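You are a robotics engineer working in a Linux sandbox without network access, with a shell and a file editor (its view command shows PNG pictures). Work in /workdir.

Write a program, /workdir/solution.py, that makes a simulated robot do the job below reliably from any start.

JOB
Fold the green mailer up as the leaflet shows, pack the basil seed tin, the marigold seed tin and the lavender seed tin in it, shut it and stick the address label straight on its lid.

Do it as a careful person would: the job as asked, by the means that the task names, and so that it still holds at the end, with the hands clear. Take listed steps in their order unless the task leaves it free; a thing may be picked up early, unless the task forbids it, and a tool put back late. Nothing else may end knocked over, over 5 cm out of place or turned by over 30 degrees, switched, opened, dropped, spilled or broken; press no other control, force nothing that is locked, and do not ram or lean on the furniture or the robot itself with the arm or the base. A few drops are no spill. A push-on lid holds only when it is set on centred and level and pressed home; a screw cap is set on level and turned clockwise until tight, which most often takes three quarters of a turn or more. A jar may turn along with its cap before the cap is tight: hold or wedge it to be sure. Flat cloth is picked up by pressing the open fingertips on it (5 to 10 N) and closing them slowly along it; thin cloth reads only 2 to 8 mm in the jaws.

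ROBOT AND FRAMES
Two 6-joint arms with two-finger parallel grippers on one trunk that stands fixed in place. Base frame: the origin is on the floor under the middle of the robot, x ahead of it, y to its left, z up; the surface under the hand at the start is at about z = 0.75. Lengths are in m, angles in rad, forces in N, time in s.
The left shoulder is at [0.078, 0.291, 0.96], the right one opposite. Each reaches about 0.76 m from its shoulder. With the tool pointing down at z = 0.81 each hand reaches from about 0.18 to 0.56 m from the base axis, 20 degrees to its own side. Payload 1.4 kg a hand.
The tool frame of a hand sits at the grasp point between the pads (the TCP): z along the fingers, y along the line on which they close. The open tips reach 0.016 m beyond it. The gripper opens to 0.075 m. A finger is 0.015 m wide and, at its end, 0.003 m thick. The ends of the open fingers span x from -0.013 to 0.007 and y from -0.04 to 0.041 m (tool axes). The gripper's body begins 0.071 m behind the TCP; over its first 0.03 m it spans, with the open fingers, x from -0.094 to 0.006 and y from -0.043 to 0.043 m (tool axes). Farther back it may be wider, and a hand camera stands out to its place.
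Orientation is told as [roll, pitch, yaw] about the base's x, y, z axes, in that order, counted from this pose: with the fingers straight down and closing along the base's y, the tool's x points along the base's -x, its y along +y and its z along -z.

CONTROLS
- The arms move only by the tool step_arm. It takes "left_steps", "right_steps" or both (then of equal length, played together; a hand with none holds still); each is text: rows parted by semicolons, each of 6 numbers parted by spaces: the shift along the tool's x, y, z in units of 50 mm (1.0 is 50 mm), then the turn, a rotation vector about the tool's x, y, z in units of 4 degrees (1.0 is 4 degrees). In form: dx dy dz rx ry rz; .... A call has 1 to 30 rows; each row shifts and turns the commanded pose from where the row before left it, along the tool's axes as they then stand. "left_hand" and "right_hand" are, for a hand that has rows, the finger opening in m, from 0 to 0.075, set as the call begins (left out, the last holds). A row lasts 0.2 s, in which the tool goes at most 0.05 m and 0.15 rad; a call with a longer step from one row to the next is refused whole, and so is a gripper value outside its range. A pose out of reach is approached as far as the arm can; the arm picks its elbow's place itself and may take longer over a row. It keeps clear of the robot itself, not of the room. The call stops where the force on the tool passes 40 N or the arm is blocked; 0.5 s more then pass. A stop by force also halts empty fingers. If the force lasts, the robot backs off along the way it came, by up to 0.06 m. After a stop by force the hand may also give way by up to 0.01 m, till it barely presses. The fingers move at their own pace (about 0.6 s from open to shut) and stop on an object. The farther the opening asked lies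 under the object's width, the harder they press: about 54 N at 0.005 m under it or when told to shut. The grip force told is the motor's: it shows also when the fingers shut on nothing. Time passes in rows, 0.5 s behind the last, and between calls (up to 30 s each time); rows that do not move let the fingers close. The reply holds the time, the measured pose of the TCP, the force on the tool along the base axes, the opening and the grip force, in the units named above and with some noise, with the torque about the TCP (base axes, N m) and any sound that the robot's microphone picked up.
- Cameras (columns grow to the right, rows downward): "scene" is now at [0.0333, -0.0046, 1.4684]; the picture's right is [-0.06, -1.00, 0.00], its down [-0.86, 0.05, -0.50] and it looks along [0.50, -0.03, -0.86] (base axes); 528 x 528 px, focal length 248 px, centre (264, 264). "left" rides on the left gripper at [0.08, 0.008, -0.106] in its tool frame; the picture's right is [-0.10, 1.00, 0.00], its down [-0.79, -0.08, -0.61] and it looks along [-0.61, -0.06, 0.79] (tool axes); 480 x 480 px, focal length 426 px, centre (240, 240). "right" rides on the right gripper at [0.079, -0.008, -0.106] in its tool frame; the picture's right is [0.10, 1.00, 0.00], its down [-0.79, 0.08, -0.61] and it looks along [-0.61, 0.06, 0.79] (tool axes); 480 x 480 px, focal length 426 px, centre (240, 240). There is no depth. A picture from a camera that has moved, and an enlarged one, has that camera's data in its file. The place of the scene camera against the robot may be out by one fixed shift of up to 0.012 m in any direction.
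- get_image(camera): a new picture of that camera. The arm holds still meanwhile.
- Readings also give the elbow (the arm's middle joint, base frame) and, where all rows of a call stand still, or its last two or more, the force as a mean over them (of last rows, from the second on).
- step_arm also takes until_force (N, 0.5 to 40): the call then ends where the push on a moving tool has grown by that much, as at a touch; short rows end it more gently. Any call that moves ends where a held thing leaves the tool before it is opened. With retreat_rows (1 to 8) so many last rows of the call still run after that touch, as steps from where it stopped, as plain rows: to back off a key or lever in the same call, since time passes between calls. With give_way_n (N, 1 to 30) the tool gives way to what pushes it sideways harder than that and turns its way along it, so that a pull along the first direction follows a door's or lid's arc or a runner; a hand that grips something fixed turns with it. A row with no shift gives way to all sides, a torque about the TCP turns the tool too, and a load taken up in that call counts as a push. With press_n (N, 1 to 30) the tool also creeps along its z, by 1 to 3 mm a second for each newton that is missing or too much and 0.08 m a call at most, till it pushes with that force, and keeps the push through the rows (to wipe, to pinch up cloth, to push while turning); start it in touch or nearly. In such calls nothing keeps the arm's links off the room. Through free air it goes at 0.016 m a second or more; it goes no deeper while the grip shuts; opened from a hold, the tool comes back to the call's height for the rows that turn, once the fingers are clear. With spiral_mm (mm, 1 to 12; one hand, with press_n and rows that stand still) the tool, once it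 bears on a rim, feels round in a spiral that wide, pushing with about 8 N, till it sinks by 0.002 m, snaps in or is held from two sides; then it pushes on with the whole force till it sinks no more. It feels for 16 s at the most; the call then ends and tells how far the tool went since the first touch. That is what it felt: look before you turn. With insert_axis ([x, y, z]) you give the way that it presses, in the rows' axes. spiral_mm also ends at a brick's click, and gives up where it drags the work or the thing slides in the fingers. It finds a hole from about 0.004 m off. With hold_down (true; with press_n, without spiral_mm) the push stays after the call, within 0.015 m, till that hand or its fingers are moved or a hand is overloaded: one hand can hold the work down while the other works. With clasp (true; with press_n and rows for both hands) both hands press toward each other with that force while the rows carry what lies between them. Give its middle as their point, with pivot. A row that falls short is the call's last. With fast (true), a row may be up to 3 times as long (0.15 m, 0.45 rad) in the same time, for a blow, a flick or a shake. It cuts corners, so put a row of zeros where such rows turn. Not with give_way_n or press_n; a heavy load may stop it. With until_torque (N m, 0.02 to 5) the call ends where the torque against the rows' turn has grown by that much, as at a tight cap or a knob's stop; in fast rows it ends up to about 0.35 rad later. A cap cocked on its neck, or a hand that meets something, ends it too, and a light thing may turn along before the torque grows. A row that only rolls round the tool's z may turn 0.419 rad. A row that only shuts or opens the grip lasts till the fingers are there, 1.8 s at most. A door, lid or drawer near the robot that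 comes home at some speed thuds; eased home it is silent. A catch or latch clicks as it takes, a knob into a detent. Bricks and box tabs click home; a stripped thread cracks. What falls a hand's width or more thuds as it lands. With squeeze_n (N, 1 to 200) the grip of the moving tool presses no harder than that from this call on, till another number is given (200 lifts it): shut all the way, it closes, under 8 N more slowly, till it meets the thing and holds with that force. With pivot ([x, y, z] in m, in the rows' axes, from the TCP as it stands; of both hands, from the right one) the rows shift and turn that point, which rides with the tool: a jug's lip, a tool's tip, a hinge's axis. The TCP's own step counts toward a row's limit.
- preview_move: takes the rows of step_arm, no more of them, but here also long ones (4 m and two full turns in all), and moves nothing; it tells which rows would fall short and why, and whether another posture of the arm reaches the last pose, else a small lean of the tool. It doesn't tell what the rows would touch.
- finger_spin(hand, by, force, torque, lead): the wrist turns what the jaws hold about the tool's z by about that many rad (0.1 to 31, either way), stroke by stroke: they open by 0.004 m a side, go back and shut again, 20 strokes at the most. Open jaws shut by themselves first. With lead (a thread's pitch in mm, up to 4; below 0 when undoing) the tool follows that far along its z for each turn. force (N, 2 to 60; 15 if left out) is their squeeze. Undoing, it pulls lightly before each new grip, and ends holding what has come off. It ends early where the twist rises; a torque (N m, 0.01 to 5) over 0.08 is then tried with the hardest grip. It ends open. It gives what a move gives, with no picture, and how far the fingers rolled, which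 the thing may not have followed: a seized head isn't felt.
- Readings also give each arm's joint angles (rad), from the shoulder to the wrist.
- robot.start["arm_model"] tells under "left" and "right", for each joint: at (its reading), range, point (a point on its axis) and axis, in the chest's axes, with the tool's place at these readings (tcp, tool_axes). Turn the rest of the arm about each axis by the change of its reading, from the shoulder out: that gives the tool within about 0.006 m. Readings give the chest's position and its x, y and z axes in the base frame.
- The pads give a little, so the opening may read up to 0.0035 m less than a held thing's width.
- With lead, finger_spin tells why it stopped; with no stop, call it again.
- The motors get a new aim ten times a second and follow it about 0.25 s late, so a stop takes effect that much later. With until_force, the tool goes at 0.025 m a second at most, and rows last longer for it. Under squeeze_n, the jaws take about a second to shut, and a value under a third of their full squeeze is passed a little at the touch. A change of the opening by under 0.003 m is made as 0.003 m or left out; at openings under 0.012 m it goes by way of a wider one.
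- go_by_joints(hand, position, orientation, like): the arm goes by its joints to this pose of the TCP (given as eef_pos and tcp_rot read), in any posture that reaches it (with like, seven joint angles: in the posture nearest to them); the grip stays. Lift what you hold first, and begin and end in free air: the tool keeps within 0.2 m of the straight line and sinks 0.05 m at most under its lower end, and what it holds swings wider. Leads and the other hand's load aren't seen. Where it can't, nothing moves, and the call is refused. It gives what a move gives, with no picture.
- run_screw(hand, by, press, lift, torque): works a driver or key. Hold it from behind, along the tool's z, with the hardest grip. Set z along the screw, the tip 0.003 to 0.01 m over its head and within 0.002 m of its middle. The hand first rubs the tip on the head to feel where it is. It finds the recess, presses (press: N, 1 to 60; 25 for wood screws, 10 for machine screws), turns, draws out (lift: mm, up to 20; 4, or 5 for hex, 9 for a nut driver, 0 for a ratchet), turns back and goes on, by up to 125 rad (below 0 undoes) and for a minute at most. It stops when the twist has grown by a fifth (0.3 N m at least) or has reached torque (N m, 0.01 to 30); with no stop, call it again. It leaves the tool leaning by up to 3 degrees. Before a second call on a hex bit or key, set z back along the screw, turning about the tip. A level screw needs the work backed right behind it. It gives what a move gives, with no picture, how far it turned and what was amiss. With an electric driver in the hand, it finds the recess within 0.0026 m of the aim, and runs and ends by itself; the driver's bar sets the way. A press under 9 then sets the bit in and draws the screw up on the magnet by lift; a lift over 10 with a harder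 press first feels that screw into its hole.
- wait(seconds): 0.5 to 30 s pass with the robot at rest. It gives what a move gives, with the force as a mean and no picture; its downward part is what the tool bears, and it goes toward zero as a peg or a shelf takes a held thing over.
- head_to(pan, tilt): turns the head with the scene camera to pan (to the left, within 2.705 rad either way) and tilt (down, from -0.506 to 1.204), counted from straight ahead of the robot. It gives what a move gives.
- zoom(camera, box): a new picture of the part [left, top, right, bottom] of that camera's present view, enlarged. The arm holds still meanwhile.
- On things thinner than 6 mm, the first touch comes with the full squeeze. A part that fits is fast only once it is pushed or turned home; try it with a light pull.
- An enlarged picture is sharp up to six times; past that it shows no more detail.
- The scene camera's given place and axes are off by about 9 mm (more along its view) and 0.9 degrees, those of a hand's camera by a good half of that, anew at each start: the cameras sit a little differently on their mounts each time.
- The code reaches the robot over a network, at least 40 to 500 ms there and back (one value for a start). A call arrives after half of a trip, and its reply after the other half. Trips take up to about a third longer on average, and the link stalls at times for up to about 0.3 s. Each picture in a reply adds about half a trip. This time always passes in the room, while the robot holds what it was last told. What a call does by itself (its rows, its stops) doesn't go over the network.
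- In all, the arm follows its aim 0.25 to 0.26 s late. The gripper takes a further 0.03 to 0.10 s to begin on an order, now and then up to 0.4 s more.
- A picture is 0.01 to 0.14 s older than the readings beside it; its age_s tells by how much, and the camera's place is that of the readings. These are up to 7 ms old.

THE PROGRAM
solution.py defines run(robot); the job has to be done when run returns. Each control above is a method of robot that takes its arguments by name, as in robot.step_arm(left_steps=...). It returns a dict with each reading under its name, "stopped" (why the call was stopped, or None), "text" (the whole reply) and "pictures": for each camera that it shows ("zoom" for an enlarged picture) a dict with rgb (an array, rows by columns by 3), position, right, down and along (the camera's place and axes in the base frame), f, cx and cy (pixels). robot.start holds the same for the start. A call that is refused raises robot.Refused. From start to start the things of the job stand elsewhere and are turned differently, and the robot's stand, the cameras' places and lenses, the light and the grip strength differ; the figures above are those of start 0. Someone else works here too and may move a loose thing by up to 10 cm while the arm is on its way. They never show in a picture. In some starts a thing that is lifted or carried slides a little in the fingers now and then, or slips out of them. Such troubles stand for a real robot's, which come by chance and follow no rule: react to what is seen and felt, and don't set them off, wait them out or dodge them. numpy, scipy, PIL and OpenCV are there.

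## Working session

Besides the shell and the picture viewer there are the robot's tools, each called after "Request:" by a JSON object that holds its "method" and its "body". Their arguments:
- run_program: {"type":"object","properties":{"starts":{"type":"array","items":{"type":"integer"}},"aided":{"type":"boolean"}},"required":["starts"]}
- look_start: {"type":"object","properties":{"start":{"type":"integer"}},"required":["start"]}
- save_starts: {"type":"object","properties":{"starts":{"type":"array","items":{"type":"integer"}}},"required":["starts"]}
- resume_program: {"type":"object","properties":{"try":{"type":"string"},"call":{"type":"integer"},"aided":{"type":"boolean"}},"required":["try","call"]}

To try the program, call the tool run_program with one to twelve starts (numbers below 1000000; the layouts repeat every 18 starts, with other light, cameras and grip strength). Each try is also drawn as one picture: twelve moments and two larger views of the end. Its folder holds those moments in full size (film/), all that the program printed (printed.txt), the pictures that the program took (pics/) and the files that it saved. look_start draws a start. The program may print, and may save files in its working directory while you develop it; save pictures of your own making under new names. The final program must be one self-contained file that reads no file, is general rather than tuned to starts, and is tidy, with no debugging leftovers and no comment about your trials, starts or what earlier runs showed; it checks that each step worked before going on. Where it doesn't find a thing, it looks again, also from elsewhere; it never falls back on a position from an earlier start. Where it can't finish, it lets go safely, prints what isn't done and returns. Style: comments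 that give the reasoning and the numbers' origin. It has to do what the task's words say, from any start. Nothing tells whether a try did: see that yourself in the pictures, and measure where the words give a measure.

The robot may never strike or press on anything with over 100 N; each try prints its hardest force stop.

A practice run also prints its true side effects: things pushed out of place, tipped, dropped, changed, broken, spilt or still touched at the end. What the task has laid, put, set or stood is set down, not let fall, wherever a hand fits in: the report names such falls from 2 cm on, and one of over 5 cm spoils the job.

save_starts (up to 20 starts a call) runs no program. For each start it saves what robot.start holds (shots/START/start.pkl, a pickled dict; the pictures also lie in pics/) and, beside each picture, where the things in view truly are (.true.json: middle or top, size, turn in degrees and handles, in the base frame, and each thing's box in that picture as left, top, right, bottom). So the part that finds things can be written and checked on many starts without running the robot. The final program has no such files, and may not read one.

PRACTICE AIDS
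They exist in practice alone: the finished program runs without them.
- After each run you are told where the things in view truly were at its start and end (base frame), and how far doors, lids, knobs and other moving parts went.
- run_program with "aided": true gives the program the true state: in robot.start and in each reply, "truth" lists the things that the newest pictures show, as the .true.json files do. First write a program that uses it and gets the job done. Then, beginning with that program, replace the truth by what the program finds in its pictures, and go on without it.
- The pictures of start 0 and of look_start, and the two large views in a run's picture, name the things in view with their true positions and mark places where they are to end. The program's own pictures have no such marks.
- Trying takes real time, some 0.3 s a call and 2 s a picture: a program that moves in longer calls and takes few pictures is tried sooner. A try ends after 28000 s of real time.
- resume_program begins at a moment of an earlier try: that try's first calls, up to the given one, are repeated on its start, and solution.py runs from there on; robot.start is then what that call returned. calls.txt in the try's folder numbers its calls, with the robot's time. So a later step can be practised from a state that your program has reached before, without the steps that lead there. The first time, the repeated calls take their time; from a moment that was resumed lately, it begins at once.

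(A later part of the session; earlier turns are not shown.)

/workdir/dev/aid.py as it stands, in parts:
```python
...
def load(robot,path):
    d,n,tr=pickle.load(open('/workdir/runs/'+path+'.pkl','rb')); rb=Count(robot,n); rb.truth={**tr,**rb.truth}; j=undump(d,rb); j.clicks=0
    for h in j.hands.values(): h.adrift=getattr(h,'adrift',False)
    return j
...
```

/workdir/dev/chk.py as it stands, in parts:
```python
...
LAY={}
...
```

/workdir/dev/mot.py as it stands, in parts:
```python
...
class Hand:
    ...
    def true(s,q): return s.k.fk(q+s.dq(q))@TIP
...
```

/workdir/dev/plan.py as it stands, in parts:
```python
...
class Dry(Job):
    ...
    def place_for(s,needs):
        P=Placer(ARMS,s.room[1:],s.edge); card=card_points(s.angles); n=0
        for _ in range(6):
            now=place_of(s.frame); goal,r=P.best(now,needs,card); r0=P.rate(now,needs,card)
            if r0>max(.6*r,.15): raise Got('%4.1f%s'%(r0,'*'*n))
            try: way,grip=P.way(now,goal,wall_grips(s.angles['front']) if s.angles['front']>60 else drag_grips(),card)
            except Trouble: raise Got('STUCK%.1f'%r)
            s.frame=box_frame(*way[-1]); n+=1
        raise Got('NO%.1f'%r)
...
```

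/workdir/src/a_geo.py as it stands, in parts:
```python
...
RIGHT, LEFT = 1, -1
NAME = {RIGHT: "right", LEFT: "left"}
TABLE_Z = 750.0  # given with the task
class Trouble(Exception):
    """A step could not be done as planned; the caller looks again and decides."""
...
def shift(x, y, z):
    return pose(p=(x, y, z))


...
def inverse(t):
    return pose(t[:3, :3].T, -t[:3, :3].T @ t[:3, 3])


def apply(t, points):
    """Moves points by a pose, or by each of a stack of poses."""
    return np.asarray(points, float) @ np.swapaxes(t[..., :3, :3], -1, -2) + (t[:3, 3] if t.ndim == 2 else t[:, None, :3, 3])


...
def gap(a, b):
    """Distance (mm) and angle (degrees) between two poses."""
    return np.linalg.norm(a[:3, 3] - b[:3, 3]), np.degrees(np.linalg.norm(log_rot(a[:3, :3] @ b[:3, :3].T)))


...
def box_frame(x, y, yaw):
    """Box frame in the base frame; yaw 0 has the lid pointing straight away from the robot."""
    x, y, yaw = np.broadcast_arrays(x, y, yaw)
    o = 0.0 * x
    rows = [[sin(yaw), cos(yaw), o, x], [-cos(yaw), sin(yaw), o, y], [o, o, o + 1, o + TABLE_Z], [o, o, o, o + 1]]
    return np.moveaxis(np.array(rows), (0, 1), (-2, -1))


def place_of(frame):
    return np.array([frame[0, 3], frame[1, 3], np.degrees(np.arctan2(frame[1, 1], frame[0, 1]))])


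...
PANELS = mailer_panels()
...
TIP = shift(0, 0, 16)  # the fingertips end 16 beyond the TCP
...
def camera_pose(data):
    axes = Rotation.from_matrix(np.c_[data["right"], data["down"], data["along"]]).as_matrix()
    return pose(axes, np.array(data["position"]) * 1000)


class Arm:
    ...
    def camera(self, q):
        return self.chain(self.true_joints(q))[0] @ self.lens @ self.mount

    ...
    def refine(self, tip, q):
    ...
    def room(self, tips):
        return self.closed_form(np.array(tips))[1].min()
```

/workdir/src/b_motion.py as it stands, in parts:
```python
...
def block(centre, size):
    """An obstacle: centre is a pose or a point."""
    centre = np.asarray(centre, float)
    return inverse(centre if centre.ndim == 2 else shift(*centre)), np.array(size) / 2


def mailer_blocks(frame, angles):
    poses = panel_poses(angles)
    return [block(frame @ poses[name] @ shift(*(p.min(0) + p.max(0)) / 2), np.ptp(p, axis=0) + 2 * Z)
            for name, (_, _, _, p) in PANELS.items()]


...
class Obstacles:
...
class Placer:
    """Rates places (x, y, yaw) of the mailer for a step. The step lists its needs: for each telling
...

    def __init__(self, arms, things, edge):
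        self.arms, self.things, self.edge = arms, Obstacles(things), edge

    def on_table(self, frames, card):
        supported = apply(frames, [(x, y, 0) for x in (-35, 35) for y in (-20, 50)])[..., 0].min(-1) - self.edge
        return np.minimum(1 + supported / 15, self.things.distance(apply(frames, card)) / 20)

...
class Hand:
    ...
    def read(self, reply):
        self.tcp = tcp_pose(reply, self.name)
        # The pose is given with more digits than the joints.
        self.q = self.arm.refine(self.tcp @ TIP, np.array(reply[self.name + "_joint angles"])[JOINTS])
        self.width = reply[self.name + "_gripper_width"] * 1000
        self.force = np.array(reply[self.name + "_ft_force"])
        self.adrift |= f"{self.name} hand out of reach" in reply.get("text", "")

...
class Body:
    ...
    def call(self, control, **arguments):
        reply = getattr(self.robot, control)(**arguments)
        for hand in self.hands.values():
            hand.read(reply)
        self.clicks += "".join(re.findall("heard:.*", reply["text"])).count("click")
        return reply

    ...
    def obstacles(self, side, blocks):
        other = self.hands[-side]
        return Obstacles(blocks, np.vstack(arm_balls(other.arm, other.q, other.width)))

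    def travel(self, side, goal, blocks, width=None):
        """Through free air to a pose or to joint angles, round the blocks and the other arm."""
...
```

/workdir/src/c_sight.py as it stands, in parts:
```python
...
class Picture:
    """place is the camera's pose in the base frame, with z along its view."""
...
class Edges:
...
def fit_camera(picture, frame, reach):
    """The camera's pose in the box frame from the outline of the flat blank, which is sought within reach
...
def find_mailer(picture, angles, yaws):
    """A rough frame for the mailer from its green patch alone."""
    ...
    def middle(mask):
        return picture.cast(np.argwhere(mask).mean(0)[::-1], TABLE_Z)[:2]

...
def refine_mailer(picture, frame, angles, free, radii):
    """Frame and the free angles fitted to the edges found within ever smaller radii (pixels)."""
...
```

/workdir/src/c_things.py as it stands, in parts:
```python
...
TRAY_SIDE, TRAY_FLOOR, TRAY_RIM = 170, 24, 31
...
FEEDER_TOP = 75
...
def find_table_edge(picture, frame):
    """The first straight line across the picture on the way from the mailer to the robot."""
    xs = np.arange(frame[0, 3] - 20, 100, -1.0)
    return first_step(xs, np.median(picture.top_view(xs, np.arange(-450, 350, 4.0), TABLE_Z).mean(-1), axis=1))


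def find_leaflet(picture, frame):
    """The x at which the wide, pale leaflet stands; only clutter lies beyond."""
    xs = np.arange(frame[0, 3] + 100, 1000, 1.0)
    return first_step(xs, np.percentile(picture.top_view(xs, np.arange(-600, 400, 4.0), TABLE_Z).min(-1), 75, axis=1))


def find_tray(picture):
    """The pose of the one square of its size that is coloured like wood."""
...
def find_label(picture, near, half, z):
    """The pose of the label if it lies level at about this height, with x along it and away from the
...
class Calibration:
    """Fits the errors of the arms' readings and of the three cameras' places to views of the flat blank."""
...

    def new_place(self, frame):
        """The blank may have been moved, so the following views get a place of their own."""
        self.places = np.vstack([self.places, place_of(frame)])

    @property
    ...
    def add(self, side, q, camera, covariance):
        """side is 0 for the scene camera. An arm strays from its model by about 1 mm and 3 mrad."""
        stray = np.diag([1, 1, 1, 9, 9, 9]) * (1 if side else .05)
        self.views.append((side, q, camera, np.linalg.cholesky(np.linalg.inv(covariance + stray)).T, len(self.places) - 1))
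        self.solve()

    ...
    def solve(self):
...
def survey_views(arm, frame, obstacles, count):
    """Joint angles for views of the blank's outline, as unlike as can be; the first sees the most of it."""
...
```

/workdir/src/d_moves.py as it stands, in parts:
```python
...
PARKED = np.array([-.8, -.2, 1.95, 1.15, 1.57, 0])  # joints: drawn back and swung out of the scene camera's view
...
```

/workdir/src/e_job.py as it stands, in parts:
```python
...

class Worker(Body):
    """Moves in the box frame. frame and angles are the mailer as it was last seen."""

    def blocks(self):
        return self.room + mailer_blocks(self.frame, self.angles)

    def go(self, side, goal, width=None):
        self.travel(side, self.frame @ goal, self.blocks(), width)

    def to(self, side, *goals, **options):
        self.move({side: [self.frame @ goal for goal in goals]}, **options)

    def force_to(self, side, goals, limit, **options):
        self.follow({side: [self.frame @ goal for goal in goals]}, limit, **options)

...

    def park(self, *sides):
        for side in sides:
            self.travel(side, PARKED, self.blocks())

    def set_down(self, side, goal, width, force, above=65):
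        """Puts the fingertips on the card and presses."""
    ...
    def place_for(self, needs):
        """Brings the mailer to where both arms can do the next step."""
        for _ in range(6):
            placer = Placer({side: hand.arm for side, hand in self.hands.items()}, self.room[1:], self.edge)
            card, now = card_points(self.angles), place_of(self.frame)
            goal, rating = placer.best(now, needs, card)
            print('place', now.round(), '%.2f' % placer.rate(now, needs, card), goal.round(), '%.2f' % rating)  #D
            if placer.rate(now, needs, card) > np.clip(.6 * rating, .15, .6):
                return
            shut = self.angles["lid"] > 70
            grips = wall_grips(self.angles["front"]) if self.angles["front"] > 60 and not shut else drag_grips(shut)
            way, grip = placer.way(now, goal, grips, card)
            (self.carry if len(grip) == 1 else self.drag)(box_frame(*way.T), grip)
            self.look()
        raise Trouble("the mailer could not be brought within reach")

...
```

```bash
cd /workdir; sed -i 's/else drag_grips(),card/else drag_grips(False),card/' dev/plan.py; cat > /tmp/p.sh <<'EOF'
cd /workdir
(python3 dev/plan.py 0 1 2 3 4 5 6 7 8 > /tmp/plan_a.txt 2>&1 &) ; python3 dev/plan.py 9 10 11 12 13 14 15 16 17 > /tmp/plan_b.txt 2>&1
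EOF
time timeout 560 bash /tmp/p.sh; sleep 5; cat /tmp/plan_a.txt /tmp/plan_b.txt
```

```text
     fro      bac      earRf    earRb    earLf    earLb    sidR     sidL     winL     winR     tucR     
 0    1.1*     1.5*     1.3*     1.5*     1.5*     1.5*     1.5*     1.5*     1.4*     1.1      1.5*     272.0
 1    1.1*     1.5*     1.3*     1.5*     1.5*     0.9      1.5*     1.5*     1.5*     1.1      1.5*     271.0
 2    1.0*     1.5*     1.5*     1.5      1.5*     1.5*     1.5*     1.5*     1.5*     1.1      1.5*     271.0
 3    0.7      1.5*     1.5*     1.5*     1.5*     1.5*     1.5*     1.5*     1.3*     1.3*     1.5*     321.0
 4    0.5*     1.0*     0.7*     0.7      1.3*     1.5*     1.5*     0.9*     1.5*     1.4*     1.5*     221.0
 5    0.9*     1.2*     0.9*     0.7      1.4*     1.5*     1.5*     0.9*     1.5*     1.4*     1.5*     271.0
 6    1.1*     1.5*     1.5*     1.5*     1.5*     1.5*     1.5*     1.5*     1.4*     1.4*     1.5*     321
 7    1.1*     1.5*     1.5*     1.5*     1.5*     1.5*     1.1      1.5*     1.4*     1.3*     1.5*     321.0
 8    0.9*     1.4*     1.5*     1.3*     1.5*     1.5*     1.5*     1.5*     0.6*     0.8*     1.0*     371
     fro      bac      earRf    earRb    earLf    earLb    sidR     sidL     winL     winR     tucR     
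 9    0.4*     1.1*     0.2*     1.2*     1.1*     1.3*     1.0*     1.3*     1.5*     1.4*     1.5*     170.0
10    1.0*     1.5*     1.5*     1.5*     1.5*     1.3      1.5*     1.5*     1.4*     1.0      1.5*     271.0
11    0.7*     1.5*     1.3**    1.5*     1.5*     1.5*     1.5*     1.5*     1.5*     1.0      1.5*     221.0
12    1.0*     1.4*     1.4*     1.5*     1.4*     1.5*     1.5*     1.1*     1.3*     1.3*     1.4*     321.0
13    0.6*     1.0*     0.8*     1.3*     1.5*     1.5*     1.5*     1.1*     1.5*     1.4*     1.5*     221.0
14    0.6*     1.2*     0.7*     1.2*     1.4*     1.5*     1.5*     1.4*     1.5*     1.4*     1.5*     221.0
15    0.6*     1.2*     0.7*     1.2*     1.4*     1.5*     1.5*     1.4*     1.5*     1.4*     1.5*     221.0
16    0.8      1.3*     1.5*     1.5*     1.5*     1.5*     1.5*     1.3*     1.4*     1.4*     1.5*     310.0
17    0.6*     1.4*     0.8*     1.0*     0.9*     1.5*     1.1      0.4*     0.6*     0.4*     1.0*     371.0
real	2m21.572s
user	2m17.363s
sys	0m3.152s
```

View /workdir/start0/pics/000_scene.png

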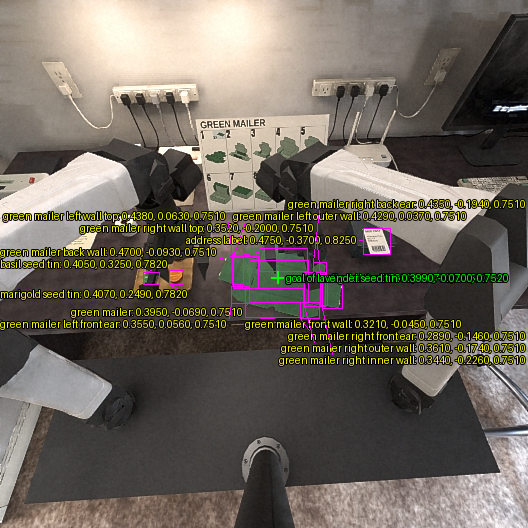

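```bash
cd /workdir; ls runs | tail -15; ls runs/073_start18 runs/073_start18/pics; cat runs/073_start18/calls.txt | cut -c1-200 | head; python3 - <<'EOF'
import pickle
D=pickle.load(open('/workdir/runs/073_start18/data.pkl','rb'))
for k in('scene','wide','mailer'):
    print(k,{a:(b if a!='rgb' else b.shape) for a,b in D[k].items()})
for k,v in D['truth'].items(): print(v)
EOF
```

```text
064_start3
065_start3
066_start3
067_start3
068_start3
069_start3
070_start3
071_start3
072_start3
073_start18
073_start19
073_start20
073_start21
073_start22
073_start23
runs/073_start18:
calls.txt
data.pkl
film
film.png
m0.png
pics
printed.txt
solution.py

runs/073_start18/pics:
000_left.json
000_left.png
000_right.json
000_right.png
000_scene.json
000_scene.png
005_scene.json
005_scene.png
006_zoom.json
006_zoom.png
007_zoom.json
007_zoom.png
008_zoom.json
008_zoom.png
009_zoom.json
009_zoom.png
1 3.7 s step_arm
2 6.3 s step_arm
3 7.7 s head_to
4 8.0 s get_image
5 8.3 s zoom
6 8.8 s zoom
7 9.1 s zoom
8 9.5 s zoom
scene {'position': array([ 0.0324, -0.0064,  1.4678]), 'right': array([-0.0816, -0.9967,  0.    ]), 'down': array([-0.8651,  0.0708, -0.4966]), 'along': array([ 0.495 , -0.0405, -0.868 ]), 'f': 229.4, 'cx': 264.0, 'cy': 264.0, 'age_s': 0.034, 'rgb': (528, 528, 3)}
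wide {'position': array([ 0.0324, -0.0064,  1.4678]), 'right': array([-0.0816, -0.9967,  0.    ]), 'down': array([-0.8651,  0.0708, -0.4966]), 'along': array([ 0.495 , -0.0405, -0.868 ]), 'f': 372.7, 'cx': 255.1, 'cy': 256.7, 'age_s': 0.04, 'rgb': (528, 528, 3)}
mailer {'position': array([ 0.0324, -0.0064,  1.4678]), 'right': array([-0.0816, -0.9967,  0.    ]), 'down': array([-0.8651,  0.0708, -0.4966]), 'along': array([ 0.495 , -0.0405, -0.868 ]), 'f': 729.7, 'cx': 235.4, 'cy': 230.6, 'age_s': 0.05, 'rgb': (528, 528, 3)}
{'name': 'green mailer', 'centre': [0.395, -0.069, 0.751], 'size': [0.171, 0.107, 0.002], 'yaw': -108.0, 'tilt': 0, 'foot_top_z': [0.75, 0.752]}
{'name': 'basil seed tin', 'centre': [0.405, 0.325, 0.782], 'size': [0.042, 0.042, 0.017], 'yaw': -89.0, 'tilt': 0, 'foot_top_z': [0.774, 0.791]}
{'name': 'green mailer inside', 'top': [0.399, -0.07, 0.752], 'size': [0.132, 0.081], 'yaw': -108.0}
{'name': 'marigold seed tin', 'centre': [0.407, 0.249, 0.782], 'size': [0.042, 0.042, 0.017], 'yaw': -89.0, 'tilt': 0, 'foot_top_z': [0.774, 0.791]}
{'name': 'lavender seed tin', 'centre': [0.481, 0.327, 0.782], 'size': [0.042, 0.042, 0.017], 'yaw': -89.0, 'tilt': 0, 'foot_top_z': [0.774, 0.791]}
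{'name': 'address label', 'centre': [0.474, -0.37, 0.825], 'size': [0.06, 0.095, 0.0], 'yaw': -90.0, 'tilt': 0, 'foot_top_z': [0.824, 0.826]}
{'name': 'green mailer front wall', 'centre': [0.321, -0.045, 0.751], 'moves': 'turns', 'axis': [0.31, 0.95, 0.0], 'pivot': [0.344, -0.052, 0.751], 'now': 0.0, 'shut_open': [90.0, 0.0]}
{'name': 'green mailer right front ear', 'centre': [0.289, -0.146, 0.751], 'handles': [[0.287, -0.165, 0.751]], 'moves': 'turns', 'axis': [-0.95, 0.31, 0.0], 'pivot': [0.294, -0.124, 0.751], 'now': -0.0, 'shut_open': [90.0, 0.0]}
{'name': 'green mailer right outer wall', 'centre': [0.361, -0.174, 0.751], 'moves': 'turns', 'axis': [-0.95, 0.31, 0.0], 'pivot': [0.368, -0.15, 0.751], 'now': -0.0, 'shut_open': [90.0, 0.0]}
{'name': 'green mailer right wall top', 'centre': [0.352, -0.2, 0.751], 'moves': 'turns', 'axis': [-0.95, 0.31, 0.0], 'pivot': [0.353, -0.198, 0.751], 'now': 0.0, 'shut_open': [90.0, 0.0]}
{'name': 'green mailer left front ear', 'centre': [0.355, 0.056, 0.751], 'handles': [[0.364, 0.072, 0.751]], 'moves': 'turns', 'axis': [0.95, -0.31, 0.0], 'pivot': [0.345, 0.035, 0.751], 'now': -0.0, 'shut_open': [90.0, 0.0]}
{'name': 'green mailer right inner wall', 'centre': [0.344, -0.226, 0.751], 'handles': [[0.339, -0.242, 0.751]], 'moves': 'turns', 'axis': [-0.95, 0.31, 0.0], 'pivot': [0.351, -0.203, 0.751], 'now': 0.0, 'shut_open': [90.0, 0.0]}
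{'name': 'green mailer back wall', 'centre': [0.47, -0.093, 0.751], 'moves': 'turns', 'axis': [-0.31, -0.95, 0.0], 'pivot': [0.446, -0.085, 0.751], 'now': -0.0, 'shut_open': [90.0, 0.0]}
{'name': 'green mailer right back ear', 'centre': [0.435, -0.194, 0.751], 'handles': [[0.426, -0.21, 0.751]], 'moves': 'turns', 'axis': [-0.95, 0.31, 0.0], 'pivot': [0.444, -0.173, 0.751], 'now': 0.0, 'shut_open': [90.0, 0.0]}
{'name': 'green mailer left outer wall', 'centre': [0.429, 0.037, 0.751], 'moves': 'turns', 'axis': [0.95, -0.31, 0.0], 'pivot': [0.421, 0.013, 0.751], 'now': -0.0, 'shut_open': [90.0, 0.0]}
{'name': 'green mailer left wall top', 'centre': [0.438, 0.063, 0.751], 'moves': 'turns', 'axis': [0.95, -0.31, 0.0], 'pivot': [0.437, 0.06, 0.751], 'now': 0.0, 'shut_open': [90.0, 0.0]}
{'name': 'seed tin tray', 'centre': [0.444, 0.288, 0.765], 'size': [0.17, 0.17, 0.031], 'yaw': -89.0, 'tilt': 0, 'foot_top_z': [0.75, 0.781]}
{'name': 'label feeder', 'centre': [0.51, -0.37, 0.787], 'size': [0.12, 0.118, 0.075], 'yaw': -90.0, 'tilt': 0, 'foot_top_z': [0.75, 0.825]}
{'name': 'tomato seed tin', 'centre': [0.483, 0.251, 0.782], 'size': [0.042, 0.042, 0.017], 'yaw': -89.0, 'tilt': 0, 'foot_top_z': [0.774, 0.791]}
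{'name': 'label roll', 'centre': [0.625, 0.45, 0.772], 'size': [0.06, 0.06, 0.045], 'yaw': 180.0, 'tilt': 0, 'foot_top_z': [0.75, 0.795]}
{'name': 'grey mouse', 'centre': [0.4, -0.8, 0.769], 'size': [0.066, 0.118, 0.039], 'yaw': 145.0, 'tilt': 0, 'foot_top_z': [0.75, 0.789]}
{'name': 'calculator zero key', 'centre': [0.566, -0.594, 0.766], 'handles': [[0.566, -0.594, 0.768]], 'moves': 'slides', 'axis': [0.0, 0.0, -1.0], 'now': -0.0, 'shut_open': [0.0, 0.002]}
```

```bash
cd /workdir; python3 - <<'EOF'
import json,sys
sys.path.insert(0,'dev')
from chk import LAY
for s in range(18):
    d={}
    for c in('scene','left','right'):
        for t in json.load(open(f'/workdir/shots/{s}/pics/000_{c}.true.json'))['things']: d[t['name']]=t
    o=[]
    for n,t in d.items():
        if 'mailer' in n or 'seed' in n or 'label f' in n or 'address' in n or 'centre' not in t: continue
        x,y,z=[v*1000 for v in t['centre']]
        if abs(y)<680 and x<LAY[s]['edge']+430: o.append('%s(%.0f,%.0f,%.0f)%s'%(n,x,y,z,[round(v*1000) for v in t.get('size',[])]))
    print(s,int(LAY[s]['edge']),[int(v) for v in LAY[s]['tray']],[int(v) for v in LAY[s]['label']],' '.join(o)[:330])
EOF
```

```text
0 272 [450, 290] [475, -370] 
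1 271 [442, 298] [474, -370] 
2 271 [453, 347] [474, -370] 
3 321 [514, 238] [524, -420] 
4 221 [394, 141] [424, -520] 
5 271 [450, 150] [474, -520] 
6 321 [510, 335] [524, -320] 
7 321 [493, 273] [524, -370] calculator zero key(616,-594,766)[]
8 371 [565, 330] [574, -320] 
9 170 [358, 220] [373, -427] 
10 271 [442, 344] [474, -320] 
11 221 [402, 380] [424, -320] 
12 321 [495, 195] [524, -470] 
13 221 [397, 158] [424, -520] 
14 221 [395, 190] [424, -470] 
15 221 [395, 190] [424, -470] 
16 310 [515, 209] [513, -475] 
17 371 [548, 169] [574, -470] 
```

```bash
cd /workdir; cat > src/e_eyes.py <<'EOF'


# ---------------------------------------------------------------- keeping track

WORKPLACE = np.array([420, -60, TABLE_Z])  # the middle of what the two arms reach
ROBOT = [block((-30, 0, 700), (90, 90, 1400)), block((50, 0, 825), (240, 850, 80))]  # its pole and its shoulders' plate


class Watcher(Body):
    """Knows the room. frame and angles are the mailer as it was last seen, or as a step should have left it."""

    def __init__(self, robot):
        super().__init__(robot)
        self.arms = {side: hand.arm for side, hand in self.hands.items()}
        self.frame, self.angles, self.calibration = None, dict.fromkeys(PANELS, 0), None
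        # Until the table has been seen, the hands keep above anything that may stand on it.
        self.table, self.things = block((700, 0, TABLE_Z + 30), (1000, 3000, 200)), {}

    def blocks(self):
        mailer = [] if self.frame is None else mailer_blocks(self.frame, self.angles)
        return [self.table, *ROBOT, *self.things.values(), *mailer]

    def park(self, *sides):
        for side in sides:
            if np.abs(self.hands[side].goal - PARKED).max() > .01:
                self.travel(side, PARKED, self.blocks())

    def zoom(self, point, half):
        """An enlarged scene picture that spans half to either side of a point."""
        lens, seen = self.robot.start["pictures"]["scene"], apply(inverse(self.calibration.scene), point)
        size = len(lens["rgb"])
        radius = int(np.clip(half * lens["f"] / seen[2], size / 12, size / 2))
        u, v = np.clip(seen[:2] / seen[2] * lens["f"] + (lens["cx"], lens["cy"]), radius, size - radius).astype(int).tolist()
        data = self.robot.zoom(camera="scene", box=[u - radius, v - radius, u + radius, v + radius])["pictures"]["zoom"]
        self.last = data  #D
        return Picture(data, self.calibration.scene)

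    def hand_picture(self, side):
        """A picture of the hand's camera, and the joint readings that go with it."""
        arm, data = self.arms[side], self.robot.get_image(camera=NAME[side])["pictures"][NAME[side]]
        q = arm.refine(camera_pose(data) @ inverse(arm.lens) @ TIP, self.hands[side].q)
        self.last = data  #D
        return Picture(data, arm.camera(q)), q

    def sight_blank(self):
        """Finds the flat blank with the scene camera, and tells whether it still lies where it lay."""
        for _ in range(3):
            frame = find_mailer(self.zoom(WORKPLACE, 580), {}, range(-180, 180, 6))
            picture = self.zoom(apply(frame, (0, 60, 0)), 290)
            frame, _ = refine_mailer(picture, frame, {}, [], (20, 12, 6, 3))
            fit = fit_camera(picture, frame, 12)
            if fit:
                frame = box_frame(*place_of(self.calibration.scene @ inverse(fit[0])))
                if self.frame is not None and (gap(frame, self.frame) < np.array([4, 1])).all():
                    return True
                self.calibration.new_place(frame, *fit)
                self.frame = self.calibration.frame
                return False
        raise Trouble("the flat mailer is not in view")

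    def calibrate(self, side):
        """The readings put a hand up to 25 mm from where it is, so each arm views the blank from many sides."""
        for _ in range(3):
            known = len(self.calibration.views)
            for q in survey_views(self.arms[side], self.frame, self.obstacles(side, self.blocks()), 14):
                try:
                    self.travel(side, q, self.blocks())
                except Trouble:
                    continue
                self.call("wait", seconds=.5)
                picture, q = self.hand_picture(side)
                fit = fit_camera(picture, self.frame, 45 if len(self.calibration.views) < known + 3 else 20)
                callog(self, side, picture, q, fit)  #D
                if fit:
                    self.calibration.add(side, q, *fit)
                    self.frame = self.calibration.frame
            self.park(side)
            count = len(self.calibration.views)
            if not self.sight_blank():
                self.calibration.forget(known, count)
                self.frame = self.calibration.frame
            elif count - known >= 9:
                return
        raise Trouble(f"the {NAME[side]} arm could not be measured against the mailer")

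    def see_room(self):
        """The table's edge, and what the arms and the mailer have to keep away from."""
        picture = self.zoom(WORKPLACE, 580)
        self.edge = find_table_edge(picture, self.frame)
        self.table = block((self.edge + 500, 0, TABLE_Z - 50), (1000, 3000, 100))
        self.things["leaflet"] = block((find_leaflet(picture, self.frame) + 70, 0, TABLE_Z + 150), (140, 1000, 400))
        self.see_tray(picture)
        self.see_feeder(picture)

    def see_tray(self, picture):
        self.tray = find_tray(picture)
        self.things["tray"] = block(self.tray @ shift(0, 0, 20), (TRAY_SIDE + 6, TRAY_SIDE + 6, 42))

    def see_feeder(self, picture):
        rough, _ = find_label(picture, WORKPLACE, 650, TABLE_Z + FEEDER_TOP)
        self.label, _ = find_label(self.zoom(rough[:3, 3], 110), rough[:3, 3], 90, TABLE_Z + FEEDER_TOP)
        self.things["feeder"] = block(self.label @ shift(24, 0, -FEEDER_TOP / 2), (145, 120, FEEDER_TOP))

    def survey(self):
        self.park(RIGHT, LEFT)
        self.call("head_to", pan=-.08, tilt=1.05)  # toward the workplace
        self.calibration = Calibration(self.arms, camera_pose(self.robot.get_image(camera="scene")["pictures"]["scene"]))
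        self.sight_blank()
        self.see_room()
        for side in (RIGHT, LEFT):
            self.calibrate(side)
        self.see_room()
EOF
python3 - <<'EOF'
import re
p='/workdir/src/c_things.py'; s=open(p).read()
s=s.replace('''    def new_place(self, frame):
        """The blank may have been moved, so the following views get a place of their own."""
        self.places = np.vstack([self.places, place_of(frame)])
''','''    def new_place(self, frame, *fit):
        """The scene camera has found the blank at a new place."""
        self.places = np.vstack([self.places, place_of(frame)])
        self.add(0, None, *fit)

    def forget(self, first, last):
        del self.views[first:last]
        self.solve()
''')
s=s.replace('''    return np.array([frame[0, 3]''','''    return np.array([frame[0, 3]''')
open(p,'w').write(s)
p='/workdir/src/e_job.py'; s=open(p).read()
s=s.replace('''class Worker(Body):
    """Moves in the box frame. frame and angles are the mailer as it was last seen."""

    def blocks(self):
        return self.room + mailer_blocks(self.frame, self.angles)

''','''class Worker(Watcher):
    """Moves in the box frame."""

''')
s=s.replace('''    def park(self, *sides):
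        for side in sides:
            self.travel(side, PARKED, self.blocks())

''','')
s=s.replace("placer = Placer({side: hand.arm for side, hand in self.hands.items()}, self.room[1:], self.edge)","placer = Placer(self.arms, [*ROBOT, *self.things.values()], self.edge, 50 if self.angles[\"tuck\"] > 60 else 20)")
open(p,'w').write(s)
p='/workdir/src/b_motion.py'; s=open(p).read()
s=s.replace('''    def __init__(self, arms, things, edge):
        self.arms, self.things, self.edge = arms, Obstacles(things), edge

    def on_table(self, frames, card):
        supported = apply(frames, [(x, y, 0) for x in (-35, 35) for y in (-20, 50)])[..., 0].min(-1) - self.edge
''','''    def __init__(self, arms, things, edge, footing):
        """The floor may overhang the table's edge, but not within footing of its middle."""
        self.arms, self.things, self.edge = arms, Obstacles(things), edge
        self.footing = [(x, y, 0) for x in (-footing - 15, footing + 15) for y in (-footing, 50)]

    def on_table(self, frames, card):
        supported = apply(frames, self.footing)[..., 0].min(-1) - self.edge
''')
open(p,'w').write(s)
EOF
grep -n "rating\|footing" src/e_job.py | head
```

```text
47:            goal, rating = placer.best(now, needs, card)
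48:            print('place', now.round(), '%.2f' % placer.rate(now, needs, card), goal.round(), '%.2f' % rating)  #D
49:            if placer.rate(now, needs, card) > np.clip(.6 * rating, .15, .6):
```

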